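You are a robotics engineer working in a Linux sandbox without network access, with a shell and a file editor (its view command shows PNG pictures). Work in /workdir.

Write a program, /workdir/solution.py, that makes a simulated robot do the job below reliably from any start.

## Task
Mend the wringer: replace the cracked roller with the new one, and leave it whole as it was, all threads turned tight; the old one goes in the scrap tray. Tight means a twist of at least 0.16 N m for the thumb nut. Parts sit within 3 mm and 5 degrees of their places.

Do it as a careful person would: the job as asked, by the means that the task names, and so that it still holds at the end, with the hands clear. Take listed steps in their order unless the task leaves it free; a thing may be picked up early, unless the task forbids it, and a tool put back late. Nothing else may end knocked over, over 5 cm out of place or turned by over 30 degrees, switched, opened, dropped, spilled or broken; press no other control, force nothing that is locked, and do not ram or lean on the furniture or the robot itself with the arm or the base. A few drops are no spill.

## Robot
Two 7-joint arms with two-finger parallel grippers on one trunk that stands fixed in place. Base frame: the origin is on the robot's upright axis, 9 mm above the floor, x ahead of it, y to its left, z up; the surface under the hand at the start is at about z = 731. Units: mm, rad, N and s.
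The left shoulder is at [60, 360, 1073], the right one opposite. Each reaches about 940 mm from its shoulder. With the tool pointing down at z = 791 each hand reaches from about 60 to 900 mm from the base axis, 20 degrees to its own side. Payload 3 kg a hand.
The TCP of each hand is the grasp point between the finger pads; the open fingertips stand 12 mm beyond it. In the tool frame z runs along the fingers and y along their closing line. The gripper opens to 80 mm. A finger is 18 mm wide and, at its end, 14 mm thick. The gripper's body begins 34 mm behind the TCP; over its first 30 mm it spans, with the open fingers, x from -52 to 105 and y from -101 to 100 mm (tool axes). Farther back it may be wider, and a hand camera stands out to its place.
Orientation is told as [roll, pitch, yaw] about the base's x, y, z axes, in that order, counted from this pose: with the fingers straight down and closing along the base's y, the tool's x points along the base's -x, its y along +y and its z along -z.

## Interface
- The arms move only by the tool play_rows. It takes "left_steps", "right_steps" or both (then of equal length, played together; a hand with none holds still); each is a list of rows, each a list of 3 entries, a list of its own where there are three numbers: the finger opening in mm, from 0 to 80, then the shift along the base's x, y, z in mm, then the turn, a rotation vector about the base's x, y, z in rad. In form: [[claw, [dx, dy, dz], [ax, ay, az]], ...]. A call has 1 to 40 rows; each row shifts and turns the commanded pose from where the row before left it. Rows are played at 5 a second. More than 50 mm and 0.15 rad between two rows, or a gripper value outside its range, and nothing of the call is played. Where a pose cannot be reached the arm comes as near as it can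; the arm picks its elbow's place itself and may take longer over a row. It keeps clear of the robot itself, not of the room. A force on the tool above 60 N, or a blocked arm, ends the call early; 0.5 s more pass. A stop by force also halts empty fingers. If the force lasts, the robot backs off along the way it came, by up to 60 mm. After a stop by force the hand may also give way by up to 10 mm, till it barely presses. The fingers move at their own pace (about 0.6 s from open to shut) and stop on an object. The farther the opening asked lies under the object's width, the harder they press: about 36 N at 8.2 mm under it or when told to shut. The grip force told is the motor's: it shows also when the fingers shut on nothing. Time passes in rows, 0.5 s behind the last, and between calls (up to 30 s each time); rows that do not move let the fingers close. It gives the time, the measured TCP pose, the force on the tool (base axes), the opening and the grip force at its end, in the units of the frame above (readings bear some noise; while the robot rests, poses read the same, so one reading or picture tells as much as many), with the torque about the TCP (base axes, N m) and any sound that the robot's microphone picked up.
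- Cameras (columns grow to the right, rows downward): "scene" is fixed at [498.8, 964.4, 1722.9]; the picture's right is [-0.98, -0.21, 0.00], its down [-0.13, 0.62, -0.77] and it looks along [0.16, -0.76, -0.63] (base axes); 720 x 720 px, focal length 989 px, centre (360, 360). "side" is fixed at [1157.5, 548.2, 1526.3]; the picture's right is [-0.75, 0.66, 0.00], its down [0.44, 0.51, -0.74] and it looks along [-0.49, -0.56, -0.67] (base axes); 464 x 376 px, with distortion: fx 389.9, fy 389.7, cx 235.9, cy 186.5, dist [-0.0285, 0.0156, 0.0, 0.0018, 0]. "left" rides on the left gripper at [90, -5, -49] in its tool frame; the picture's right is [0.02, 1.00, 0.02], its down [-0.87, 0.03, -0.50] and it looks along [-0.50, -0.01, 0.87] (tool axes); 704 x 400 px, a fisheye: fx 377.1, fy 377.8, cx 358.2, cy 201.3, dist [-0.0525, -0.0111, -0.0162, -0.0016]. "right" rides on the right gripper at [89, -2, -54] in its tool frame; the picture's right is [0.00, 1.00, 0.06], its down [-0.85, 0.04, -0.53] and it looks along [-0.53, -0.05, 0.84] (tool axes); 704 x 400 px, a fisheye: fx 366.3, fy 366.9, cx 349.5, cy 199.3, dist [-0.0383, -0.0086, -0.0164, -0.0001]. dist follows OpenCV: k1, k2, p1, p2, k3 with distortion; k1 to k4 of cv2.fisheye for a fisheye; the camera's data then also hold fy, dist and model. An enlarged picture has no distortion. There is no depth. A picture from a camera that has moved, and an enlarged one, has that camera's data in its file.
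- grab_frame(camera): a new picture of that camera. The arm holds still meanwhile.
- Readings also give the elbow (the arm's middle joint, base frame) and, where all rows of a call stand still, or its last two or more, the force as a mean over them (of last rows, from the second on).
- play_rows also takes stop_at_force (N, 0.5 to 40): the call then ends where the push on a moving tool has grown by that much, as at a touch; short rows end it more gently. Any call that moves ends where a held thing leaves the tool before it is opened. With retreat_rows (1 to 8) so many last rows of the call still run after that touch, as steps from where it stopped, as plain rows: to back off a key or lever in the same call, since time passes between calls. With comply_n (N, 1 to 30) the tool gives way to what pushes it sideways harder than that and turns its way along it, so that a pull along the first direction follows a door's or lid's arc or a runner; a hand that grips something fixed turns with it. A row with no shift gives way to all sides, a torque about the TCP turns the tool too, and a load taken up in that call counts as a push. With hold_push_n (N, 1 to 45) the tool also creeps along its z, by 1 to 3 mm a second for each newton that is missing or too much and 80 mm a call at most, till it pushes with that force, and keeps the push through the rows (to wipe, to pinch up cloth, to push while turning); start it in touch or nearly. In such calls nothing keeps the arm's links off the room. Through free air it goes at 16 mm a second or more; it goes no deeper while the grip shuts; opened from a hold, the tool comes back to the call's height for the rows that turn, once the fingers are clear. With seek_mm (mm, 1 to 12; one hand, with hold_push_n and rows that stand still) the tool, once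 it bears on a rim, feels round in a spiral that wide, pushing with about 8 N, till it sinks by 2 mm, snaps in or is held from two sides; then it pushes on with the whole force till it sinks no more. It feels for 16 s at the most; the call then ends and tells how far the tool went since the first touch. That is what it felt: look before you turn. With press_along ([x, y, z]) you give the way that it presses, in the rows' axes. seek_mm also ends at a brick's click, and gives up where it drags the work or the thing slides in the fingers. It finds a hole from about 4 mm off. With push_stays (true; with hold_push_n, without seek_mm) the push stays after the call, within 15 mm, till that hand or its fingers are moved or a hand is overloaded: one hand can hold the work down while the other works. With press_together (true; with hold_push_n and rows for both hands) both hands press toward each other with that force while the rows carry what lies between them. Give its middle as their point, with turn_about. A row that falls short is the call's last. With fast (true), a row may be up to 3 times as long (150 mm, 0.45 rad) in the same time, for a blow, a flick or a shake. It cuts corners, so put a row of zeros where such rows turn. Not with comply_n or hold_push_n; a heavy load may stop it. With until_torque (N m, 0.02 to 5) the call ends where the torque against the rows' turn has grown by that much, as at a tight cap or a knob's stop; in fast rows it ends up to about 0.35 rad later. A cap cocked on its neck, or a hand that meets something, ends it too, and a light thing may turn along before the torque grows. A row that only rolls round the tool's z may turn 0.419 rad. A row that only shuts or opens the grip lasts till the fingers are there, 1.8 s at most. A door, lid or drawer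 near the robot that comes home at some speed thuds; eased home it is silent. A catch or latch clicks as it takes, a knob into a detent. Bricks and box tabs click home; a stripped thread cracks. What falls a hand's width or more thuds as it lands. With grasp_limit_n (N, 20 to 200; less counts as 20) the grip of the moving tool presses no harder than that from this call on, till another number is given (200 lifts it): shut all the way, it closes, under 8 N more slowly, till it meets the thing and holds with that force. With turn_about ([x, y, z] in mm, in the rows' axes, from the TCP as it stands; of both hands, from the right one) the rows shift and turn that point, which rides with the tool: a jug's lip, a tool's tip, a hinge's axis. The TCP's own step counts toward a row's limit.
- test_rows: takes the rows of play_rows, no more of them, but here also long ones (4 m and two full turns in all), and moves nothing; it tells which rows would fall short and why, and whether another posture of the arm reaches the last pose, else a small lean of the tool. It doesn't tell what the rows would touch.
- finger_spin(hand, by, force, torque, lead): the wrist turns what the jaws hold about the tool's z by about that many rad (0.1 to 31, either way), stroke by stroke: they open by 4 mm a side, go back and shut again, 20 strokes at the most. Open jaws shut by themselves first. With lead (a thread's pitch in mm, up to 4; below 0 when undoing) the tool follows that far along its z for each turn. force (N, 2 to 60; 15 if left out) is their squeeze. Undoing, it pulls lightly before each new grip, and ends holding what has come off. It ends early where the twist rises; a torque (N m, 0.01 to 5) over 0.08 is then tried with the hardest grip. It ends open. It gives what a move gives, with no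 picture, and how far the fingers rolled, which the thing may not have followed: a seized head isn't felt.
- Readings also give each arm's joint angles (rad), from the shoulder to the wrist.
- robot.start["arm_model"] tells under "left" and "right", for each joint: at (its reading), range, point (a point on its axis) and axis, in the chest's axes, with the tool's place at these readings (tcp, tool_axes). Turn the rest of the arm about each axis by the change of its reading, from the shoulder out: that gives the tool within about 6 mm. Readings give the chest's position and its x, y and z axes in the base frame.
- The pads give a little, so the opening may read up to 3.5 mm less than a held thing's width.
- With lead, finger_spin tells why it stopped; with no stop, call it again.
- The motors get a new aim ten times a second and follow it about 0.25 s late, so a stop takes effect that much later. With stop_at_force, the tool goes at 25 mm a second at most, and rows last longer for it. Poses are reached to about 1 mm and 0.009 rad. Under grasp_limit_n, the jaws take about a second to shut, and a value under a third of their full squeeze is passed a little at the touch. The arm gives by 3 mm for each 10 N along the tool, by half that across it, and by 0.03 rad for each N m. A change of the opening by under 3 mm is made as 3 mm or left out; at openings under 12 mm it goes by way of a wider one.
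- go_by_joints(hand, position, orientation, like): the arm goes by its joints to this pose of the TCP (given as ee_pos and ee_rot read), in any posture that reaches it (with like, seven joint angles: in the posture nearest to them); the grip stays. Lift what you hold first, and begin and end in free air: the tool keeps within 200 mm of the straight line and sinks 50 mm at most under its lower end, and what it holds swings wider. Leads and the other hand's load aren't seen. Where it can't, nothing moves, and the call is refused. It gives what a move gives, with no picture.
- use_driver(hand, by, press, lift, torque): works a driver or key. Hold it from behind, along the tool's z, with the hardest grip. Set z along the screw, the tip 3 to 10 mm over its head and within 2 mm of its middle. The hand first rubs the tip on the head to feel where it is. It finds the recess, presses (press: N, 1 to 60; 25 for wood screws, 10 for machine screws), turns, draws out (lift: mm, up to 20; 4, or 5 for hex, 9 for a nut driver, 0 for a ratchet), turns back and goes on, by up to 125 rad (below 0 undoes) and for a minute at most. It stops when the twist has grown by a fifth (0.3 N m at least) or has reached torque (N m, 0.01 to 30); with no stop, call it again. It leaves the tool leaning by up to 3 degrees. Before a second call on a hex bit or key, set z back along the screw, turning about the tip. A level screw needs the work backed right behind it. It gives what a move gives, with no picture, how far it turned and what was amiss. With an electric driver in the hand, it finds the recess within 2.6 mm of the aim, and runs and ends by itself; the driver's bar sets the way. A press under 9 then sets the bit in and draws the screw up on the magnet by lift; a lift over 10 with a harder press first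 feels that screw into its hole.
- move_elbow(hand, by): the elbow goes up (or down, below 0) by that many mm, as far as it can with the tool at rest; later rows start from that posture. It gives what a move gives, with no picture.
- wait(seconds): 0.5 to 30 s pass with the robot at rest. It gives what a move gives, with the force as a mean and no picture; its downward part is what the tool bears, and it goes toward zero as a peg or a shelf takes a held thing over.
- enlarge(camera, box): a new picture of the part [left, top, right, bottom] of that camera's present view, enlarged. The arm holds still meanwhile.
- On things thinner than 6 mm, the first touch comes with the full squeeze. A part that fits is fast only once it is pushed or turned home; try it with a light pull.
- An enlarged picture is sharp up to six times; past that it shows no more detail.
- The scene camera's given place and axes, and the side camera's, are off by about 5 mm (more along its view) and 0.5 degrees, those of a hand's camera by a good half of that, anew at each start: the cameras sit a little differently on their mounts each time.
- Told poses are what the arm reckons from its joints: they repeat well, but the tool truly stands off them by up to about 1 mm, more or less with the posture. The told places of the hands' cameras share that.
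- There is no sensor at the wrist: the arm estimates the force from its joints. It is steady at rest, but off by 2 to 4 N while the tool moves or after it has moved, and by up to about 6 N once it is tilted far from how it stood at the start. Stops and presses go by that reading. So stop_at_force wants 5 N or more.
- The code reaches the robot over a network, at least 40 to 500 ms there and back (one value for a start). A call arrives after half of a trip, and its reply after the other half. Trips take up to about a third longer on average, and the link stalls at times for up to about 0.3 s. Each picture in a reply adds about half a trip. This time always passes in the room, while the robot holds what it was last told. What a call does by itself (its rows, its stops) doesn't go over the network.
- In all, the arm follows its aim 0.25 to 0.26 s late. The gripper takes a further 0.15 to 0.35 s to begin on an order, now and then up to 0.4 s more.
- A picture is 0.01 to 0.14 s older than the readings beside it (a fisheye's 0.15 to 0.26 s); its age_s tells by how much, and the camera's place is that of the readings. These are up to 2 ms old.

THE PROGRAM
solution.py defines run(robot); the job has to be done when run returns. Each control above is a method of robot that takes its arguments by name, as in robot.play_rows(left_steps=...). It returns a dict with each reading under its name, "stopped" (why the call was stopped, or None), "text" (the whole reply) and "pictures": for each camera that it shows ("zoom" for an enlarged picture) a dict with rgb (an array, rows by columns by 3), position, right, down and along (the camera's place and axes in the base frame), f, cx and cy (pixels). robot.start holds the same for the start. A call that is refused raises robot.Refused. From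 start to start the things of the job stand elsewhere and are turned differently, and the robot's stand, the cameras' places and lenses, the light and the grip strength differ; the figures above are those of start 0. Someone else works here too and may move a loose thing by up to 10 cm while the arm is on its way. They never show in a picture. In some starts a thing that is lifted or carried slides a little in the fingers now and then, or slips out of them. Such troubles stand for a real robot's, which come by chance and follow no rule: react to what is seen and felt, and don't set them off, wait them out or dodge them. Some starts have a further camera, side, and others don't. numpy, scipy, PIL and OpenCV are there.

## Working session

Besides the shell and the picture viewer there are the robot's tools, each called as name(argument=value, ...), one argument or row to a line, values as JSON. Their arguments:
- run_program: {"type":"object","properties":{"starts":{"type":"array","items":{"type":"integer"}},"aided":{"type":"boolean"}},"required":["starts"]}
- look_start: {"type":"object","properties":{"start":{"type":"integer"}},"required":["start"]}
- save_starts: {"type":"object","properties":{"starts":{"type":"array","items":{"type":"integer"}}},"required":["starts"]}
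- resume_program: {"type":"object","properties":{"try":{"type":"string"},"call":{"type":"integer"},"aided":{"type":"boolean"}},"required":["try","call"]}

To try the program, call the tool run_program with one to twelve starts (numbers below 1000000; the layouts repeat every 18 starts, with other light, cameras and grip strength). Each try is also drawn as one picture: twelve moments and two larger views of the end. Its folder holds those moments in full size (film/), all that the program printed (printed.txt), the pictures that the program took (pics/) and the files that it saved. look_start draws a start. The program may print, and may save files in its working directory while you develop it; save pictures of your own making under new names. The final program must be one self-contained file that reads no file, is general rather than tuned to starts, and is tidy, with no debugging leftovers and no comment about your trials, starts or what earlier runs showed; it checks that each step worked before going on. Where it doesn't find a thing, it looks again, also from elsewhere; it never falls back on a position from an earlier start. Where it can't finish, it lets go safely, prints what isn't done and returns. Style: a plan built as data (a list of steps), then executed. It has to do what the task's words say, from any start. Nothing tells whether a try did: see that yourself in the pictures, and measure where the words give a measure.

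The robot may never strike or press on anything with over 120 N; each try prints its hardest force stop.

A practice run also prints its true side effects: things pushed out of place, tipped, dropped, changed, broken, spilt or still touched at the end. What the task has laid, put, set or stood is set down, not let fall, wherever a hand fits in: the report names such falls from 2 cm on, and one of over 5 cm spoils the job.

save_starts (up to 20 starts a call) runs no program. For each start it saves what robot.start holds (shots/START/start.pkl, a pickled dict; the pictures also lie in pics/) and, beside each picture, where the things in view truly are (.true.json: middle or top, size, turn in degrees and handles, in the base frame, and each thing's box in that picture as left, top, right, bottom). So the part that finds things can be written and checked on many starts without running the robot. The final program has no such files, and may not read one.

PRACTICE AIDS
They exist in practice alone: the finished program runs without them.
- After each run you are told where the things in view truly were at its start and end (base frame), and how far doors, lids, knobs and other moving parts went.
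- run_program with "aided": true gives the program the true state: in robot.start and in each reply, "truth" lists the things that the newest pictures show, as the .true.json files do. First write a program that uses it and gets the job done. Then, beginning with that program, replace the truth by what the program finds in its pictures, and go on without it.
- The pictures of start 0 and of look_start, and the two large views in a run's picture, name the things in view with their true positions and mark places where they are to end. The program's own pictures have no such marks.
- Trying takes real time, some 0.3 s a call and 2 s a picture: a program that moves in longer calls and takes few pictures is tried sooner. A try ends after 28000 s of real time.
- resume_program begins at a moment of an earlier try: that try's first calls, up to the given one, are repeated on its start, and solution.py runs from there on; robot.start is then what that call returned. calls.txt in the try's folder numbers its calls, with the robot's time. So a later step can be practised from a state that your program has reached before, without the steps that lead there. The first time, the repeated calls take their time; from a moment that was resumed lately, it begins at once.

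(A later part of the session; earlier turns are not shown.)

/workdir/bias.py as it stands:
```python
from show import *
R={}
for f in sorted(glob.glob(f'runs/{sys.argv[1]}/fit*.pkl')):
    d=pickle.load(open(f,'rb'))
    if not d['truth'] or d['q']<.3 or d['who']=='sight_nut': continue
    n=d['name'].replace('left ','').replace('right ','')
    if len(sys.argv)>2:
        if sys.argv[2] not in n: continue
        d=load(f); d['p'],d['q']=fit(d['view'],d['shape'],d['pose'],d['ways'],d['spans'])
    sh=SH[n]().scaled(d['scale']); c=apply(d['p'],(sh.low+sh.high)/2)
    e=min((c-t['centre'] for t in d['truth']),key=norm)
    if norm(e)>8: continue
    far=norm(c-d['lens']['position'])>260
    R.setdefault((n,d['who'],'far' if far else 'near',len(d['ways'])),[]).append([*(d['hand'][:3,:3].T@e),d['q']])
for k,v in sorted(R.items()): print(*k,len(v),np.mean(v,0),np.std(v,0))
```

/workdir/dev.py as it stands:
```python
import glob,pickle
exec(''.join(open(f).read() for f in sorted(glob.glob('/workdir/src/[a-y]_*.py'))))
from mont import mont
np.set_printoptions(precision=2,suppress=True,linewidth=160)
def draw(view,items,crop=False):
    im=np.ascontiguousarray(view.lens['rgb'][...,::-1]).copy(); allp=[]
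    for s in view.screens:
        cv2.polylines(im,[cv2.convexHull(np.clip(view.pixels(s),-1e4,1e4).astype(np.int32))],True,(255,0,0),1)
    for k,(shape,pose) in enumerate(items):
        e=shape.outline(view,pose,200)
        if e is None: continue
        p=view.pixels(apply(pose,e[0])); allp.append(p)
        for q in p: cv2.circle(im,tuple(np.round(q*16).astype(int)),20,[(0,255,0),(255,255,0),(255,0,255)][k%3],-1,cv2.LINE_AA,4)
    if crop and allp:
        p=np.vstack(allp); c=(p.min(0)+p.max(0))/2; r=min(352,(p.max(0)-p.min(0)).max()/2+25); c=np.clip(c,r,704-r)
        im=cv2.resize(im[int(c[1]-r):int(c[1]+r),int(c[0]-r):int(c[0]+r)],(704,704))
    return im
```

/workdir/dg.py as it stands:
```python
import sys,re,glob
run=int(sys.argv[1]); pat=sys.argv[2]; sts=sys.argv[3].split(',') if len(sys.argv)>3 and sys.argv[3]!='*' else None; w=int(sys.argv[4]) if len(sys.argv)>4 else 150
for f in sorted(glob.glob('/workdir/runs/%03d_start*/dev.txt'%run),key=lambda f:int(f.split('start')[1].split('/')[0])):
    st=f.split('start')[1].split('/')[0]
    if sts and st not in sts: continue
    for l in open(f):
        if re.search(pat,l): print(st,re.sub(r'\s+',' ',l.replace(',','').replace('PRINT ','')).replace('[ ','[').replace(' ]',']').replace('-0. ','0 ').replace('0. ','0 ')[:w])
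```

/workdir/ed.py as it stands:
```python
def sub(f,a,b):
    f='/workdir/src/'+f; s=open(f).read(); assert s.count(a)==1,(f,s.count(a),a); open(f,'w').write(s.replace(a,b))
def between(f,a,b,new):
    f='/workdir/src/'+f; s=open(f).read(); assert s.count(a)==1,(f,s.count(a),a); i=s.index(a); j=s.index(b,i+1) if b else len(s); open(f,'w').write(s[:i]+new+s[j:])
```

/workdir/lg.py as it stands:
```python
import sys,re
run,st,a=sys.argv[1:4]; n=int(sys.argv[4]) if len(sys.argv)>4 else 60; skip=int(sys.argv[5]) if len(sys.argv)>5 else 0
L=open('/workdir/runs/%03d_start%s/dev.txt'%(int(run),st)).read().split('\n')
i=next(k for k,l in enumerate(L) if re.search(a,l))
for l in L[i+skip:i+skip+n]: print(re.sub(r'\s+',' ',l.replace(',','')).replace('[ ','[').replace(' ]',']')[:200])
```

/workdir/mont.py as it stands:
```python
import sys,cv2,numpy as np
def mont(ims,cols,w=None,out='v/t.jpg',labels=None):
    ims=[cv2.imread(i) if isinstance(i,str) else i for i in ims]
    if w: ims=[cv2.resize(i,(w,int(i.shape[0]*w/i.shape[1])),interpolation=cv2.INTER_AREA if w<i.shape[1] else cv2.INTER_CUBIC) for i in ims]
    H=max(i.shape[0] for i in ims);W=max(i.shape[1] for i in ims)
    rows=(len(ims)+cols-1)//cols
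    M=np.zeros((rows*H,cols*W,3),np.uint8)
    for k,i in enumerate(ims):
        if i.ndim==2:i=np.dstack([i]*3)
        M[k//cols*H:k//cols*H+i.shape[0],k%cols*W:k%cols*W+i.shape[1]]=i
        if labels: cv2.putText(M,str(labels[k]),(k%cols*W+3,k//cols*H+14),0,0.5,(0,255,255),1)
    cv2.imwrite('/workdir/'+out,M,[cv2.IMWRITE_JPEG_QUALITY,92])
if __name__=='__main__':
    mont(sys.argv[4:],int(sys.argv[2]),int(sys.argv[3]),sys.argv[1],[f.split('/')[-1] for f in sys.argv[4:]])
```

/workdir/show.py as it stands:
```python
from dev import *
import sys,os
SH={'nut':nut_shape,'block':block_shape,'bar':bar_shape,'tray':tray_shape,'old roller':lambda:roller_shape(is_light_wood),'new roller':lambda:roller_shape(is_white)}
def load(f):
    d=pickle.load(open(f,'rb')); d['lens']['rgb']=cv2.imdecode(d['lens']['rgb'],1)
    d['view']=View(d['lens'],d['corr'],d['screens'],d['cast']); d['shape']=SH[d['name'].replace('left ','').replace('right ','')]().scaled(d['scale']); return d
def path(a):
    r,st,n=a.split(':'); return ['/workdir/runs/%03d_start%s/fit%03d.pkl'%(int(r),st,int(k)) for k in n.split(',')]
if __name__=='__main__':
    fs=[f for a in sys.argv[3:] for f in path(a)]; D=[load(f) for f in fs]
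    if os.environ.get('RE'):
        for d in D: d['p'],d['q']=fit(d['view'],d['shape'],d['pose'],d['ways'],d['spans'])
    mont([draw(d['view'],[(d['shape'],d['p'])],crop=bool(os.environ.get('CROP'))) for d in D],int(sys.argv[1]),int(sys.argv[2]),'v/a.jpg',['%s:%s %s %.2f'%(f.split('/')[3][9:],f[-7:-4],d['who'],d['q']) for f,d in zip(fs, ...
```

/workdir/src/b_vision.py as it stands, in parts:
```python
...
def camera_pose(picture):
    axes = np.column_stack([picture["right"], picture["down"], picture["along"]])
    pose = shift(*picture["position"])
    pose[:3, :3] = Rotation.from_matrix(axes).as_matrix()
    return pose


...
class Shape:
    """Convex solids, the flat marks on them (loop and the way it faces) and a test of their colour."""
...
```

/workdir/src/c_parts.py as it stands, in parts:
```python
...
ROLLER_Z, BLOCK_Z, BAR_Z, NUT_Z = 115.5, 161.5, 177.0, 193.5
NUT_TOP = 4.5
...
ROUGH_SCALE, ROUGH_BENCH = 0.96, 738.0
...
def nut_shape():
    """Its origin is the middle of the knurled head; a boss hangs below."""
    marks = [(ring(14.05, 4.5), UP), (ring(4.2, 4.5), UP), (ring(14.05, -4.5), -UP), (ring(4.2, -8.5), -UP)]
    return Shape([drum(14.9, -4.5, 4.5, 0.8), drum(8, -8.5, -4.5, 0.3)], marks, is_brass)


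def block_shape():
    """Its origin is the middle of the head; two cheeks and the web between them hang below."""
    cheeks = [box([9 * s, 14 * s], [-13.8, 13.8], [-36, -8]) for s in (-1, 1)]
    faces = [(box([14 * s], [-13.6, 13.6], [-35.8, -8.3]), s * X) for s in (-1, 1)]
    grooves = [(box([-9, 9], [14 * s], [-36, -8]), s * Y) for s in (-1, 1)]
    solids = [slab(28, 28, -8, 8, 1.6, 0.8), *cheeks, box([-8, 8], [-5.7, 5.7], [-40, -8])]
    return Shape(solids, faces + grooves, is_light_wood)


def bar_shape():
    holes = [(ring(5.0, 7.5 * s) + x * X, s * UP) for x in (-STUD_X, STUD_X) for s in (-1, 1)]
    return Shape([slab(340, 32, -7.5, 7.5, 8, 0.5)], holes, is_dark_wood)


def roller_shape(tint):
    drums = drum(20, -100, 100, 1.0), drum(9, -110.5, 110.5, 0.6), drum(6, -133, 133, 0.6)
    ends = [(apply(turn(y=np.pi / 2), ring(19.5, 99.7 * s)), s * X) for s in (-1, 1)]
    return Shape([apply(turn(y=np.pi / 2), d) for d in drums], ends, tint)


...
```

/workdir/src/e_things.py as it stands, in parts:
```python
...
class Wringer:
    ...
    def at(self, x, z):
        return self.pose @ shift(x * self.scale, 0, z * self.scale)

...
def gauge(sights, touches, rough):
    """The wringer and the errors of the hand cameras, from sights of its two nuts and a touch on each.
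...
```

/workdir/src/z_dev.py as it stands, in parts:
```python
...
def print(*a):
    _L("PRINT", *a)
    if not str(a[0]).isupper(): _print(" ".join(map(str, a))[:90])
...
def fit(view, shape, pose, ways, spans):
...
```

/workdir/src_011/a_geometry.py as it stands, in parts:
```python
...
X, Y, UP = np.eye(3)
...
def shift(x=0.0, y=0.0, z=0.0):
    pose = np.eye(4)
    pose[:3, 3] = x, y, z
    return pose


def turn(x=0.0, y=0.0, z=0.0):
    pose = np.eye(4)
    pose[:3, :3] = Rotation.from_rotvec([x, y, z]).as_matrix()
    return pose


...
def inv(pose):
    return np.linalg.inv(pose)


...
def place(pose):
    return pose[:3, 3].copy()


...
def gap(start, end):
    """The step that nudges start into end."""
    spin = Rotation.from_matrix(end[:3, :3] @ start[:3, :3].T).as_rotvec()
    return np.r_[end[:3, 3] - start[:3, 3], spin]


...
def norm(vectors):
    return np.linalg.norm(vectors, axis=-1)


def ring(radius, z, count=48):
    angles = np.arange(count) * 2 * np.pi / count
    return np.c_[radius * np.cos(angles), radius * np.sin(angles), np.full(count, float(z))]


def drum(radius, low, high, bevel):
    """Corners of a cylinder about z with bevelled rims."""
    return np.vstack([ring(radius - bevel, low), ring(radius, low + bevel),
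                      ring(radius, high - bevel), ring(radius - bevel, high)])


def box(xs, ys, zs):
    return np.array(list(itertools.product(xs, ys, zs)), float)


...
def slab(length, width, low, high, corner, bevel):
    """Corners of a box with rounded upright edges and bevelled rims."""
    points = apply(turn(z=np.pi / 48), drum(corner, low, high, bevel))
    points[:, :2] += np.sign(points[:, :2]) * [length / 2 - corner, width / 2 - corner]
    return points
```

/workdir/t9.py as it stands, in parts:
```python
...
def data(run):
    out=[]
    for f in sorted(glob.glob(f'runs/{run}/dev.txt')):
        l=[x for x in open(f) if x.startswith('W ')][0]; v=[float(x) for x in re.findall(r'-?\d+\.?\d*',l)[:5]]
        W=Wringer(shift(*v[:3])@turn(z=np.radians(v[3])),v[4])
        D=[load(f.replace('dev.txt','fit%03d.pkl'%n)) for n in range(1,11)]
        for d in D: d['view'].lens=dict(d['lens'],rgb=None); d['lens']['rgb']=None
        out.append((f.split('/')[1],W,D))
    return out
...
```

View /workdir/v/a.jpg

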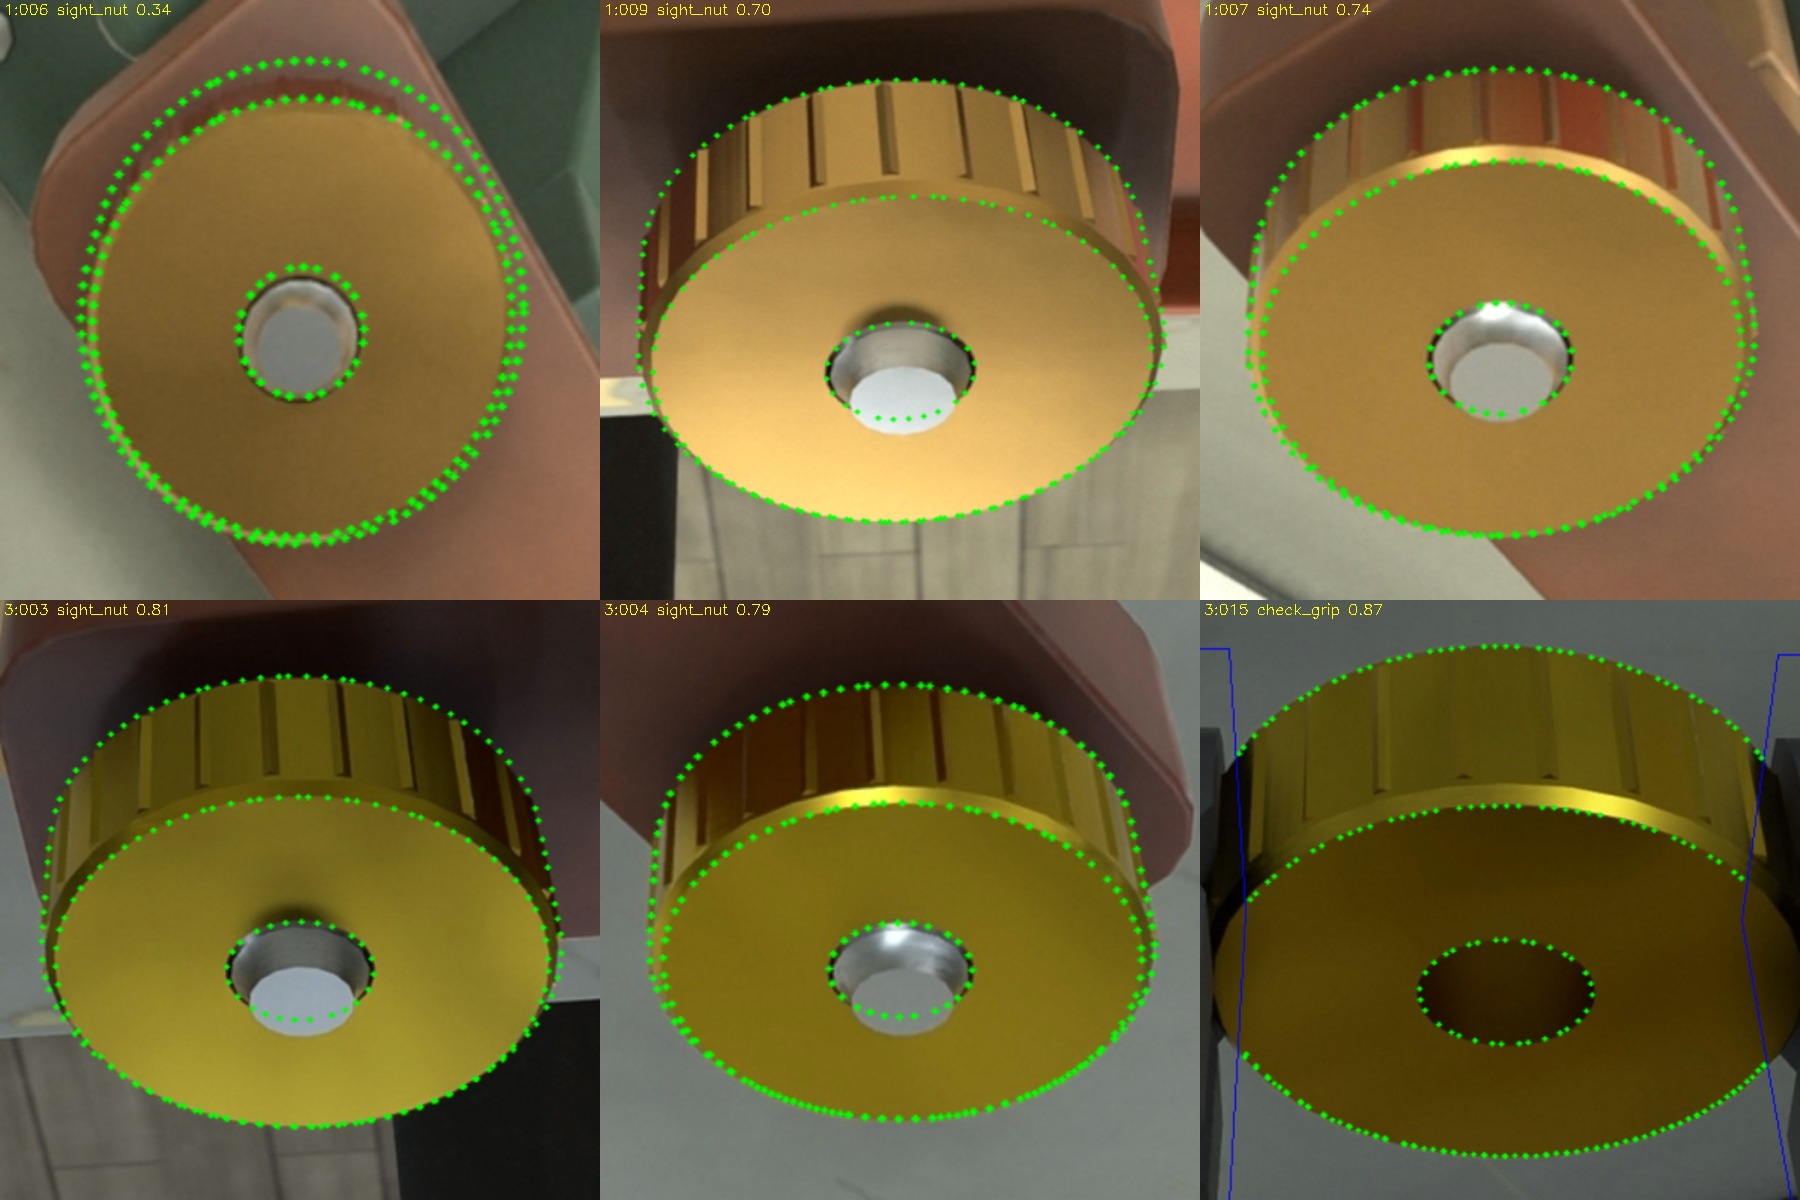

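```bash
cd /workdir && python - <<'EOF'
from ed import *
sub('c_parts.py','''    marks = [(ring(14.05, 4.5), UP), (ring(4.2, 4.5), UP), (ring(14.05, -4.5), -UP), (ring(4.2, -8.5), -UP)]
    return Shape([drum(14.9, -4.5, 4.5, 0.8)''','''    marks = [(ring(14.2, 4.5), UP), (ring(4.25, 4.5), UP), (ring(14.2, -4.5), -UP), (ring(4.25, -8.5), -UP)]
    return Shape([drum(15.05, -4.5, 4.5, 0.8)''')
EOF
cat > recal.py <<'EOF'
# redo the calibration of a run with the present shapes; write corrected fit files to /tmp/re/<run>_startN
from show import *
import re
Z=[]
for f in sorted(glob.glob(f'runs/{sys.argv[1]}/dev.txt')):
    l=[x for x in open(f) if x.startswith('W ')][0]; v=[float(x) for x in re.findall(r'-?\d+\.?\d*',l)[:5]]
    W0=Wringer(shift(*v[:3])@turn(z=np.radians(v[3])),v[4]); name=f.split('/')[1]; one=name.endswith('13')
    S=[]
    for n in (2,3,4,5,7,8,9,10):
        d=load(f.replace('dev.txt','fit%03d.pkl'%n)); p,q=fit(d['view'],d['shape'],d['pose'],d['ways'],d['spans'])
        S.append((int(n>5),int(n>5 and not one),d['view'].told,place(inv(d['view'].pose)@p)))
    top=W0.at(0,NUT_Z+NUT_TOP)[2,3]; R=Wringer(W0.pose,ROUGH_SCALE)
    W,E=gauge(S,[(0,top),(1,top)],R); G=[gap(np.eye(4),e)*[1,1,1,57,57,57] for e in E]; Z+=G[:2-one]
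    print(name,place(W.pose)-place(W0.pose),'%.4f %.4f'%(W.scale,W0.scale),*G)
    mounts=[inv(load(f.replace('dev.txt','fit%03d.pkl'%n))['hand'])@S[k][2] for n,k in ((2,0),(7,4))]
    os.makedirs('runs/9'+name[1:],exist_ok=True)
    for g in sorted(glob.glob(f.replace('dev.txt','fit*.pkl')))[10:90]:
        d=pickle.load(open(g,'rb'))
        if d['q']<.3: continue
        m=inv(d['hand'])@camera_pose(d['lens']); h=0 if one else int(np.argmin([norm(place(m)-place(x)) for x in mounts]))
        d['corr']=E[h]; pickle.dump(d,open('runs/9'+name[1:]+g[-11:],'wb'))
print(np.mean(Z,0),np.std(Z,0))
EOF
python recal.py '012_*' | sed 's/  */ /g'; python bias.py '912_*' ''
```

```text
012_start0 [-0.07 -0.14 0.11] 0.9356 0.9361 [-1.5 -0.44 -5.09 0.02 -0.07 -0.04] [ 0.52 -1.99 0.8 0.06 0.01 -0.01]
012_start1 [-0.04 0. -0.04] 0.9870 0.9868 [-1.81 0.69 2.03 0.08 -0.03 0.02] [-0.29 1.39 1.43 -0.02 0.01 0.01]
012_start11 [-0.01 -0.01 -0.01] 0.9360 0.9359 [-3.21 -0.26 3.81 0.05 -0.03 0.03] [ 2.08 0.8 6.47 -0.06 0.02 -0.01]
012_start13 [-0.09 0.05 0.1 ] 0.9245 0.9250 [-4.01 0.23 0.03 0.04 -0.08 0.01] [ 0. -0. -0. -0. 0. -0.]
012_start14 [-0.03 -0. -0.05] 0.9833 0.9831 [-1.2 4.15 2.4 -0.02 -0. 0.02] [2.59 1.4 3.87 0.01 0.07 0.01]
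012_start16 [-0.06 0.01 0.01] 0.9328 0.9328 [-3.3 2.74 6.39 -0.01 -0.1 0. ] [-2.21 0.54 3.88 0.04 -0.06 -0.02]
012_start3 [-0.04 0.02 -0.04] 0.9384 0.9382 [-2.36 -0.02 -0.19 0.02 -0.04 0.01] [ 1.72 -0.69 6.98 0.04 0.07 0.02]
012_start4 [-0.03 -0.02 -0.05] 0.9838 0.9835 [-2.59 0.69 -0.73 0.01 -0.1 -0.02] [ 0.71 1.74 5.8 -0.02 0.06 0.03]
012_start7 [-0.01 0.03 -0.02] 0.9932 0.9931 [-1.15 2.96 -4.47 0.02 -0.03 0.02] [ 1.18 1.91 -1.25 0.04 0.01 -0.01]
012_start8 [-0.09 -0.14 0.17] 0.9829 0.9837 [-0.15 1.4 -2.92 -0.03 -0.02 -0.01] [ 4.48 -3.42 9.14 0.11 0.14 0.01]
[-0.55 0.73 2.02 0.02 -0.01 0. ] [2.22 1.69 3.87 0.04 0.06 0.02]
bar check_grip near 2 26 [ 0.66 -0.03 -1.13  0.82] [0.7  0.34 0.48 0.12]
bar check_grip near 3 17 [ 0.6   0.04 -0.94  0.88] [0.82 0.4  0.42 0.05]
bar fit_lying far 3 2 [ 1.93  0.7  -2.18  0.83] [0.94 0.06 0.51 0.04]
bar fit_lying near 3 5 [ 0.84  0.14 -1.28  0.82] [0.41 0.37 0.63 0.06]
block check_grip near 3 34 [ 0.2   0.03 -0.51  0.65] [1.12 0.51 1.   0.14]
block check_grip near 4 72 [ 0.56  0.01 -0.76  0.61] [0.86 0.5  0.89 0.16]
block fit_lying far 3 1 [-2.56  2.06  0.03  0.64] [0. 0. 0. 0.]
block fit_lying near 3 18 [ 1.02 -0.19 -1.51  0.66] [0.68 0.5  1.16 0.14]
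new roller check_grip near 2 45 [ 0.77  0.06 -0.41  0.45] [1.34 0.38 0.56 0.12]
new roller check_grip near 3 14 [ 1.32 -0.14 -0.48  0.59] [0.62 0.42 0.61 0.12]
new roller fit_lying far 3 8 [ 1.69  0.3  -2.4   0.41] [2.07 1.78 2.93 0.06]
new roller fit_lying far 5 9 [ 1.12 -0.18 -1.09  0.48] [0.95 1.1  1.12 0.07]
new roller fit_lying near 3 14 [ 1.35  0.05 -1.37  0.41] [1.37 0.45 0.78 0.11]
new roller fit_lying near 5 16 [ 0.9   0.03 -0.59  0.42] [0.54 0.44 0.56 0.09]
nut check_grip near 3 35 [ 0.09  0.06 -0.09  0.79] [0.64 0.4  0.44 0.05]
nut check_grip near 4 55 [ 0.47  0.1  -0.29  0.8 ] [0.56 0.4  0.47 0.05]
nut fit_lying far 2 2 [ 0.19  0.91 -0.18  0.69] [0.86 0.48 0.05 0.07]
nut fit_lying near 2 15 [ 0.64  0.13 -0.59  0.78] [0.49 0.49 0.62 0.06]
old roller check_grip near 2 9 [-0.08 -0.07  0.99  0.66] [0.41 0.53 2.06 0.13]
old roller check_grip near 3 11 [-0.04 -0.16 -0.56  0.88] [0.53 0.31 0.47 0.04]
```

```bash
cd /workdir && RE=1 CROP=1 python show.py 3 600 912:7:33,23,32 912:1:41,21,40
```

```text
(no output)
```

View /workdir/v/a.jpg

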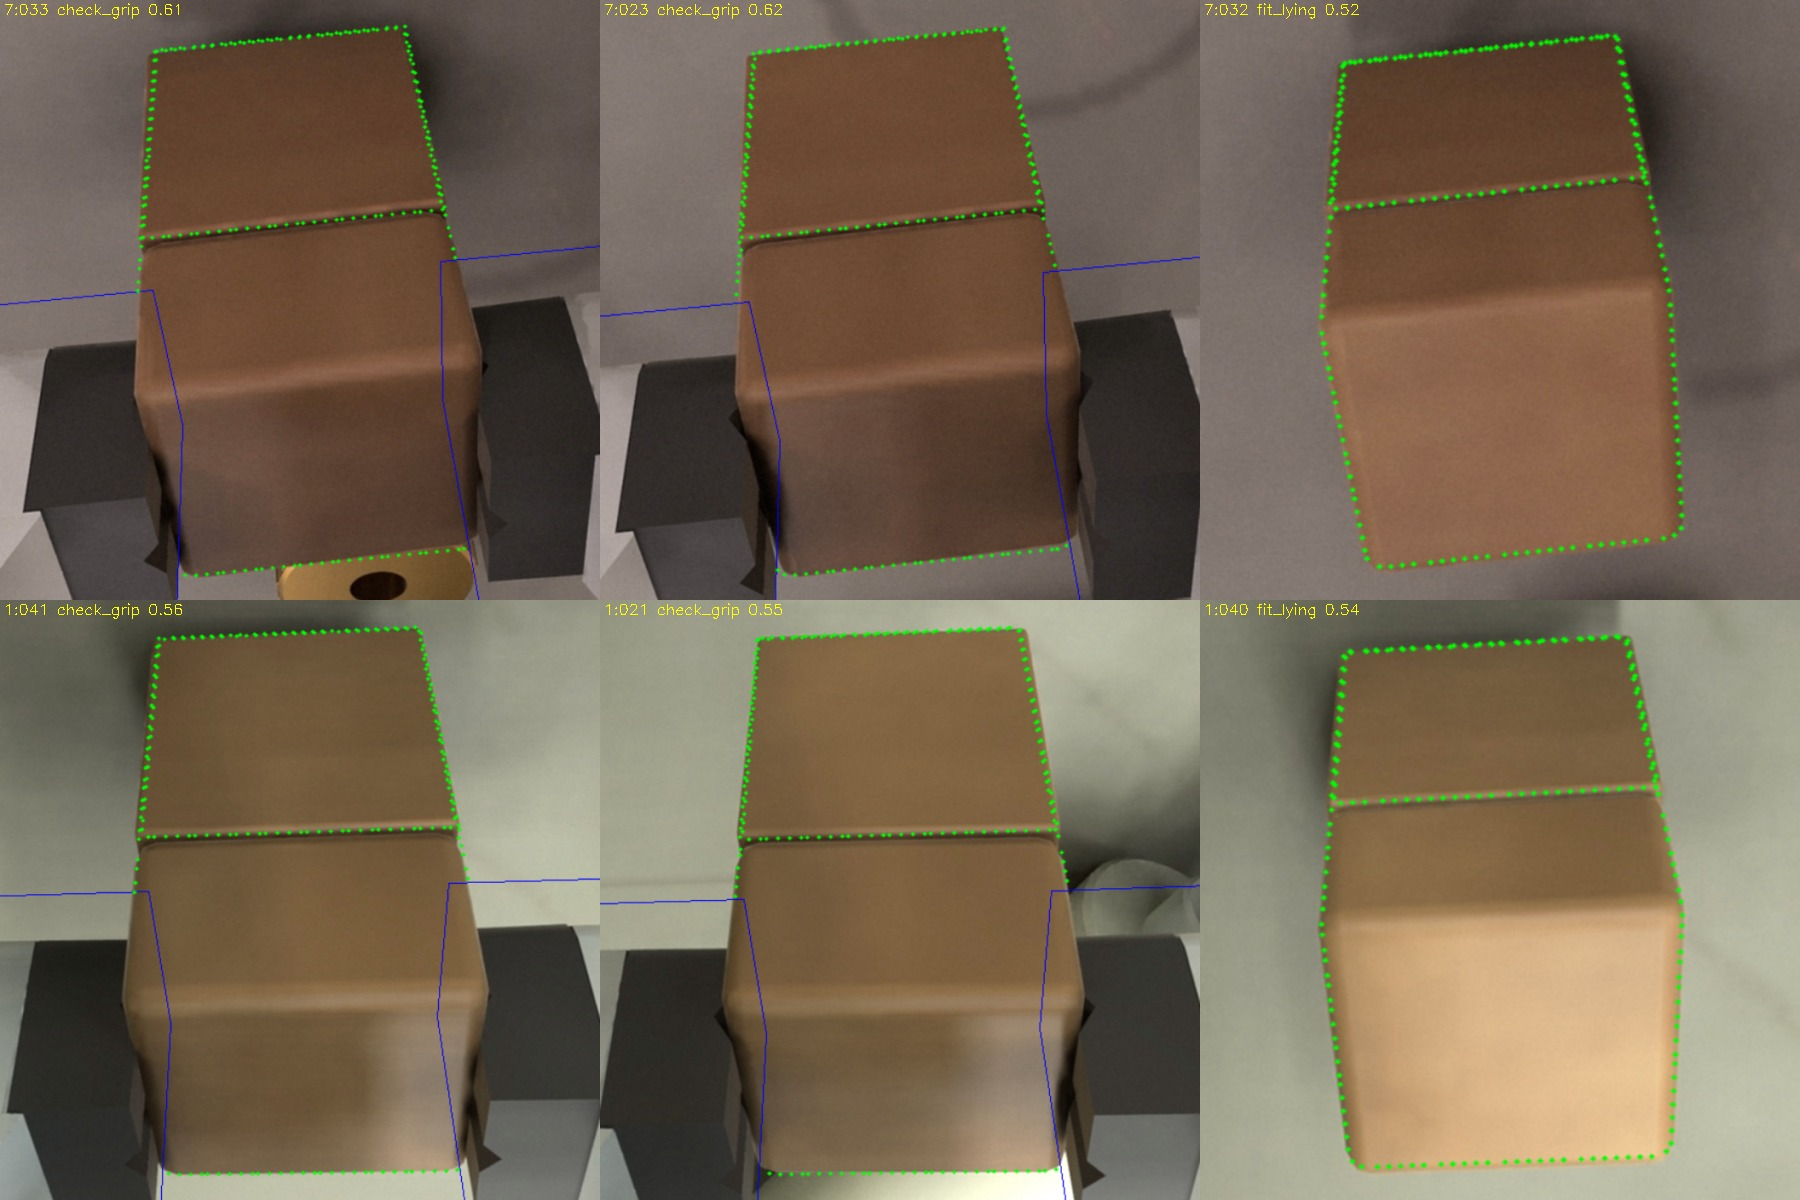

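```bash
cd /workdir && python - <<'EOF'
from ed import *
between('c_parts.py','    cheeks = [box(','def bar_shape','''    cheeks = [slab(5, 28, -36, -8, 0.7, 0.45) + 11.5 * s * X for s in (-1, 1)]
    joints = [(box([13.8 * s], [-12, 12], [-8.3, -7.5]), s * X) for s in (-1, 1)]
    grooves = [(box([-9, 9], [14 * s], [-36, -8]), s * Y) for s in (-1, 1)]
    solids = [slab(28, 28, -8, 8, 1.8, 1.0), *cheeks, box([-8, 8], [-5.7, 5.7], [-40, -8])]
    return Shape(solids, joints + grooves, is_light_wood)


''')
sub('c_parts.py','slab(340, 32, -7.5, 7.5, 8, 0.5)','slab(340, 32, -7.5, 7.5, 8, 1.2)')
sub('c_parts.py','drum(20, -100, 100, 1.0)','drum(19.9, -100, 100, 1.0)')
EOF
python bias.py '912_*' 'b';python bias.py '912_*' 'roller'; python dg.py 12 'SEAT.*(block|bar)' 0,7,11,16 60;  python dg.py 12 'FIT (3[1-9]|4[0-6]|7[5-9]|8[0-3]) ' 11 130 | sed 's/check_grip//;s/FIT//;s/tilt.*//'
```

```text
bar check_grip near 2 26 [ 0.68 -0.03 -0.47  0.82] [0.69 0.34 0.49 0.12]
bar check_grip near 3 17 [ 0.62  0.04 -0.27  0.88] [0.81 0.4  0.42 0.05]
bar fit_lying far 3 2 [ 1.57  0.6  -2.18  0.83] [0.95 0.11 0.5  0.03]
bar fit_lying near 3 5 [ 0.59  0.15 -1.27  0.81] [0.34 0.38 0.64 0.06]
block check_grip near 3 34 [ 0.51  0.04 -0.9   0.76] [0.57 0.52 0.57 0.11]
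block check_grip near 4 72 [ 0.7  -0.01 -0.95  0.76] [0.52 0.49 0.39 0.11]
block fit_lying far 3 1 [-2.61  1.97  0.03  0.28] [0. 0. 0. 0.]
block fit_lying near 3 18 [ 0.83 -0.18 -1.49  0.74] [0.69 0.5  1.17 0.13]
new roller check_grip near 2 45 [ 0.75  0.06 -0.16  0.46] [1.34 0.38 0.57 0.12]
new roller check_grip near 3 14 [ 1.29 -0.13 -0.07  0.59] [0.61 0.43 0.84 0.13]
new roller fit_lying far 3 8 [ 1.69  0.45 -2.4   0.41] [2.09 1.82 2.93 0.07]
new roller fit_lying far 5 9 [ 0.58 -0.09 -0.21  0.46] [0.99 1.01 1.1  0.06]
new roller fit_lying near 3 14 [ 1.07  0.04 -1.39  0.39] [1.74 0.45 0.77 0.13]
new roller fit_lying near 5 16 [ 1.02  0.03 -0.11  0.41] [1.47 0.44 0.64 0.11]
old roller check_grip near 2 9 [-0.08 -0.07  1.    0.64] [0.43 0.53 1.82 0.15]
old roller check_grip near 3 11 [-0.07 -0.18 -0.25  0.87] [0.53 0.3  0.48 0.05]
0 SEAT bar [0.24 -0.02 -1.28 0 0 0.] 
0 SEAT right block [0.44 -0.35 0.79 0 0 0.01] 
0 SEAT left block [-0.39 0.04 0 0 0 0.] 
7 SEAT bar [-0.19 -0.01 -2.28 0 0 0.] 
7 SEAT right block [-0.4 -0.24 -0.28 0 0 -0.] 
7 SEAT left block [0.39 0.35 -0.21 0 0 -0.] 
11 SEAT bar [-0.03 0 -2.44 0 0 -0.01] 
11 SEAT right block [-0.38 0.11 -1.44 0 0 -0.01] 
11 SEAT left block [-0.41 0.58 3.12 0 0 -0.01] 
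16 SEAT bar [-0.99 -0.1 -1.96 0 0 0.] 
16 SEAT right block [-0.29 -0.02 -0.08 0 0 0.01] 
16 SEAT left block [-0.23 -0.37 -0.36 0 0 -0.] 
11  31  new roller q=0.64 d=[0 0.04 0.2] [0 0 -0.] at [707.91 206.58 754.15] err [-0.09 -1.42 -0.85] 
11  32  new roller q=0.39 d=[0 0 -0.27] [0 0.49 0.] at [766.96 -109.79 898.43] err [0.96 -0.79 -0.57] 
11  33  new roller q=0.58 d=[0 0 -0.47] [0 -0.01 0.] at [767.38 -110.11 869.01] err [0.38 -1.11 -0.99] 
11  34  new roller q=0.40 d=[0 0 -1.] [0 0.35 0.] at [767.48 -109.54 899.43] err [1.48 -1.54 -2.57] 
11  35  new roller q=0.31 d=[0 0 0.91] [0 1.62 0.] at [767.84 -111.25 856.22] err [0.84 -0.25 -0.78] 
11  36  new roller q=0.29 d=[0 0 -0.02] [0 0.27 -0.] at [768.15 -111.14 899.4] err [1.15 -0.14 -0.6] 
11  37  new roller q=0.30 d=[0 0 -0.52] [0 1.98 0.] at [768.62 -108.05 856.33] err [0.62 2.95 -1.67] 
11  38  new roller q=0.29 d=[0 0 0.3] [0 -0.99 -0.] at [768.07 -107.83 900.1] err [1.07 3.17 -0.9] 
11  39  new roller q=0.42 d=[0 0 0.17] [0 0 0.] at [769.2 -110.12 874.13] err [1.2 2.88 -0.87] 
11  40  new roller q=0.42 d=[0 0 -0.13] [0 -0.07 -0.] at [769.46 -109.6 900.73] err [0.46 2.4 -1.27] 
11  41  new roller q=0.42 d=[0 0 0.34] [0 0.02 0.] at [766.57 -109.68 874.01] err [0.57 2.32 -0.99] 
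11  42  new roller q=0.44 d=[0 0 -0.05] [0 0.22 0.] at [614.46 114.82 786.63] err [1.46 2.82 -1.37] 
11  43 fit_lying new roller q=0.47 d=[3.68 0.21 0.01] [0 0 -0.12] at [614.41 111.62 750.62] err [-0.59 -1.38 -1.38] 
11  44 fit_lying new roller q=0.46 d=[0.22 -0.01 -0.59] [-0.01 -0.33 -0.01] at [614.3 111.43 750.03] err [-0.7 -1.57 -1.97] 
11  45  new roller q=0.69 d=[0 0.2 0.54] [0 0 0.1] at [613.95 111.6 750.58] err [-0.05 -1.4 -1.42] 
11  46  new roller q=0.58 d=[0 0 -5.18] [0 -0.21 0.] at [770.22 -110.43 895.18] err [1.22 -1.43 -0.82] 
11  75 fit_lying left block q=0.03 d=[-0.49 2.34 0.] [0 0 14.64] at [633.56 23.09 770.98] err [-11.44 90.09 0.] 
11  76 fit_lying left block q=0.64 d=[0.58 3.37 0.] [0 0 7.43] at [634.12 -603.31 770.98] err [-1.88 1.69 0.] 
11  77 fit_lying left block q=0.35 d=[2.78 -1.69 0.] [0 0 -6.29] at [636.97 -604.88 770.98] err [0.97 0.12 0.] 
11  78  left block q=0.35 d=[0.51 0.44 -1.08] [0 0 -0.] at [637.48 -604.87 769.89] err [1.48 0.06 -1.08] 
11  79  left block q=0.49 d=[-0.2 0 -0.29] [0 0.8 -0.] at [773.57 3.98 930.72] err [-0.37 1.9 -1.26] 
11  80  left block q=0.49 d=[0.22 -0.16 0.3] [0 -0.22 -0.] at [774.83 2.78 909.33] err [-0.14 1.91 -0.65] 
11  81  left block q=0.50 d=[-1.9 0.23 1.26] [0 -3.84 0.] at [773.85 1.5 933.17] err [-0.04 0.63 0.24] 
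11  82  left block q=0.51 d=[1.74 -0.22 -1.51] [0 4.18 -0.] at [773.93 5.73 910.45] err [-0.15 1.59 -1.48] 
11  83  left block q=0.41 d=[0.34 0 -0.05] [0 -0.15 0.] at [773.75 6.17 932.07] err [-0.33 2.06 -0.86] 
```

```bash
cd /workdir && python lg.py 12 11 'FIT 32 ' 24 | grep -v FIT | cut -c1-125; python dg.py 12 'FIT (21|23|7[0-4]) ' 11 130 | sed 's/check_grip//;s/FIT//;s/tilt.*//'; python show.py 3 500 12:11:33,35,37
```

```text
 c243 t518.2 l 1 move [766.3 -110.9 888.5] [0.527 0.058 -1.592] F [-0.2 -1.0 -4.9] Tz -0.03 w 36.0 52.3
 c244 t520.5 l 18 feel [766.2 -110.9 870.1] [0.518 0.057 -1.599] F [-0.7 -2.2 -6.3] Tz 0.24 w 36.0 52.1 stopped in row 7 (lef
PRINT INS new roller [0. 0.] [-0.01 -0.32 27.35 0. 0. 0.]
 c247 t524.0 l 3 move [765.8 -110.3 903.3] [0.515 0.068 -1.599] F [0.8 -0.4 -6.6] Tz -0.03 w 36.0 51.4
 c250 t527.2 l 1 move [765.0 -112.5 892.3] [0.522 0.065 -1.605] F [0.5 -0.7 -5.5] Tz -0.05 w 36.0 51.9
 c251 t530.4 l 18 feel [766.7 -111.8 858.3] [0.519 0.066 -1.609] F [1.4 0.6 -5.3] Tz -0.11 w 36.0 52.1 stopped in row 12 (lef
PRINT INS new roller [2. 0.] [0.58 0.54 14.56 0.03 0. 0.]
 c254 t534.2 l 4 move [765.7 -112.8 903.7] [0.518 0.065 -1.6] F [-0.4 -0.9 -5.3] Tz -0.13 w 36.0 51.8
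 c256 t536.5 l 1 move [767.0 -111.7 901.8] [0.52 0.065 -1.609] F [0.0 -0.7 -6.0] Tz -0.03 w 36.0 51.9
 c259 t539.8 l 2 move [765.6 -108.1 889.6] [0.518 0.028 -1.618] F [-1.0 -1.1 -5.5] Tz -0.03 w 36.0 51.8
 c260 t542.8 l 18 feel [766.9 -108.5 858.9] [0.522 0.035 -1.625] F [-0.9 -1.2 -6.2] Tz 0.1 w 36.0 51.5 stopped in row 11 (lef
PRINT INS new roller [-2. 0.] [1.1 -0.25 14.67 0.03 -0. 0.01]
 c263 t546.5 l 4 move [766.9 -108.5 902.1] [0.518 0.035 -1.614] F [0.0 -1.0 -8.0] Tz -0.17 w 36.0 52.0
 c266 t549.6 l 1 move [767.1 -110.7 891.9] [0.524 0.005 -1.614] F [-0.8 -0.3 -6.4] Tz 0.1 w 36.0 51.8
 c268 t551.9 l 1 move [767.5 -110.6 891.0] [0.518 0.021 -1.63] F [-0.7 -0.3 -5.3] Tz -0.01 w 36.0 51.5
 c269 t554.4 l 18 feel [767.9 -110.5 876.0] [0.522 0.004 -1.634] F [-3.1 1.1 -6.3] Tz -0.36 w 36.0 51.9 stopped in row 7 (lef
11  21  right block q=0.65 d=[2.53 -0.11 -1.37] [0 -0.16 0.] at [644.63 -62.51 803.47] err [-0.42 2.43 -2.5] 
11  23  left block q=0.17 d=[-0.32 0.28 -6.1] [0 -2.9 0.] at [634.7 -605.43 800.21] err [-0.3 1.31 0.25] 
11  70  new roller q=0.43 d=[0 0 -0.67] [0 0.35 0.] at [767.72 -112.2 840.22] err [0.72 -2.2 -0.78] 
11  71 fit_lying left block q=0.13 d=[-3.74 -0.63 -0.02] [0.01 0.01 -1.28] at [636.19 -608.32 777.21] err [0.28 -3.39 6.23] 
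11  72 fit_lying left block q=0.25 d=[-0.4 4.13 0.] [0 0 -7.93] at [625.04 -154.15 770.98] err [-19.96 -87.15 0.] 
11  73 fit_lying left block q=0.06 d=[5.29 8.33 0.] [0 0 -1.77] at [632.06 -147.23 770.98] err [-12.94 -80.23 0.] 
11  74 fit_lying left block q=0.01 d=[-1.16 -1.54 0.] [0 0 24.32] at [623.84 -146.54 770.98] err [-21.16 -79.54 0.] 
```

View /workdir/v/a.jpg

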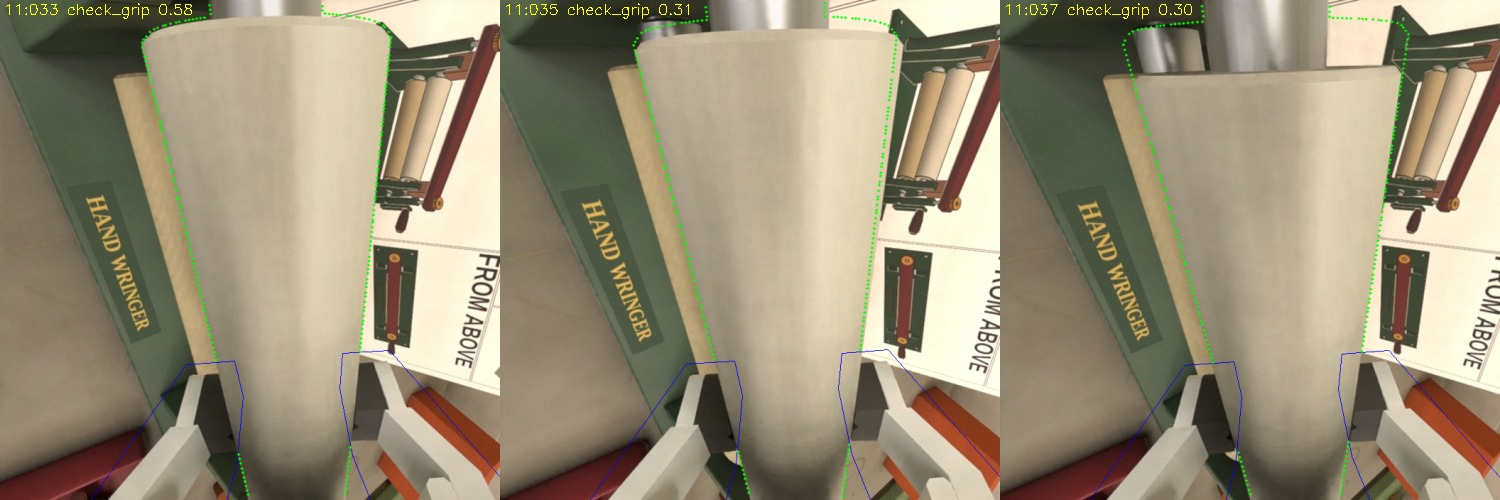

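```bash
cd /workdir && python - <<'EOF'
import pickle
L=pickle.load(open('runs/009_start0/log.pkl','rb'))
print([(i,l[0],l[1]) for i,l in enumerate(L)])
EOF
grep STEP runs/012_start11/dev.txt runs/012_start13/dev.txt | cut -c15-70
```

```text
[(0, 'nut held', 'right'), (1, 'put', 'right'), (2, 'nut held', 'left'), (3, 'put', 'left'), (4, 'bar', 'right'), (5, 'bar gripped', 'right'), (6, '', 'scene'), (7, '', 'side'), (8, 'bar held', 'right'), (9, 'put', 'right'), (10, 'block', 'right'), (11, 'block', 'right'), (12, '', 'side'), (13, 'block held', 'right'), (14, '', 'scene'), (15, '', 'side'), (16, 'put', 'right'), (17, 'block', 'right'), (18, 'block held', 'right'), (19, 'put', 'right'), (20, 'seat', 'right'), (21, 'seat top', 'right'), (22, 'seat', 'right'), (23, 'old', 'right'), (24, 'roller gripped', 'right'), (25, '', 'side'), (26, '', 'scene'), (27, 'roller held', 'right'), (28, 'put', 'right'), (29, 'empty', 'right'), (30, 'empty top', 'right'), (31, 'empty far', 'right'), (32, 'new', 'left'), (33, 'new end', 'left')]
11/dev.txt:STEP find wringer call 0 t None
11/dev.txt:STEP survey bench call 47 t 94.7
11/dev.txt:STEP remove left nut call 56 t 108.8
11/dev.txt:STEP remove right nut call 106 t 231.4
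11/dev.txt:STEP remove bar call 153 t 350.5
11/dev.txt:STEP remove right block call 167 t 376.4
11/dev.txt:STEP remove left block call 181 t 401.6
11/dev.txt:STEP scrap old roller call 197 t 428.9
11/dev.txt:STEP install new roller call 230 t 490.4
11/dev.txt:STEP install left block call 406 t 772.4
11/dev.txt:STEP stand clear call 1229 t 1968.7
13/dev.txt:STEP find wringer call 0 t None
13/dev.txt:STEP survey bench call 44 t 75.7
13/dev.txt:STEP remove left nut call 52 t 84.3
13/dev.txt:STEP remove right nut call 88 t 174.5
13/dev.txt:STEP remove bar call 130 t 267.9
13/dev.txt:STEP remove right block call 144 t 289.4
13/dev.txt:STEP remove left block call 160 t 313.7
13/dev.txt:STEP scrap old roller call 176 t 338.2
13/dev.txt:STEP install new roller call 194 t 366.4
13/dev.txt:STEP install left block call 211 t 398.2
13/dev.txt:STEP install right block call 267 t 474.4
13/dev.txt:STEP install bar call 284 t 498.3
13/dev.txt:STEP run down right nut call 303 t 528.0
13/dev.txt:STEP run down left nut call 346 t 619.6
13/dev.txt:STEP tighten left nut call 403 t 735.0
13/dev.txt:STEP tighten right nut call 417 t 757.5
13/dev.txt:STEP stand clear call 433 t 781.2
```

```bash
cd /workdir && python - <<'EOF'
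from dev import *
L=pickle.load(open('runs/009_start0/log.pkl','rb'))
ims=[list(L[i][2]['pictures'].values())[0]['rgb'][...,::-1] for i in (20,21,29,30)]
mont(ims,2,640,'v/a.jpg')
EOF
```

```text
(no output)
```

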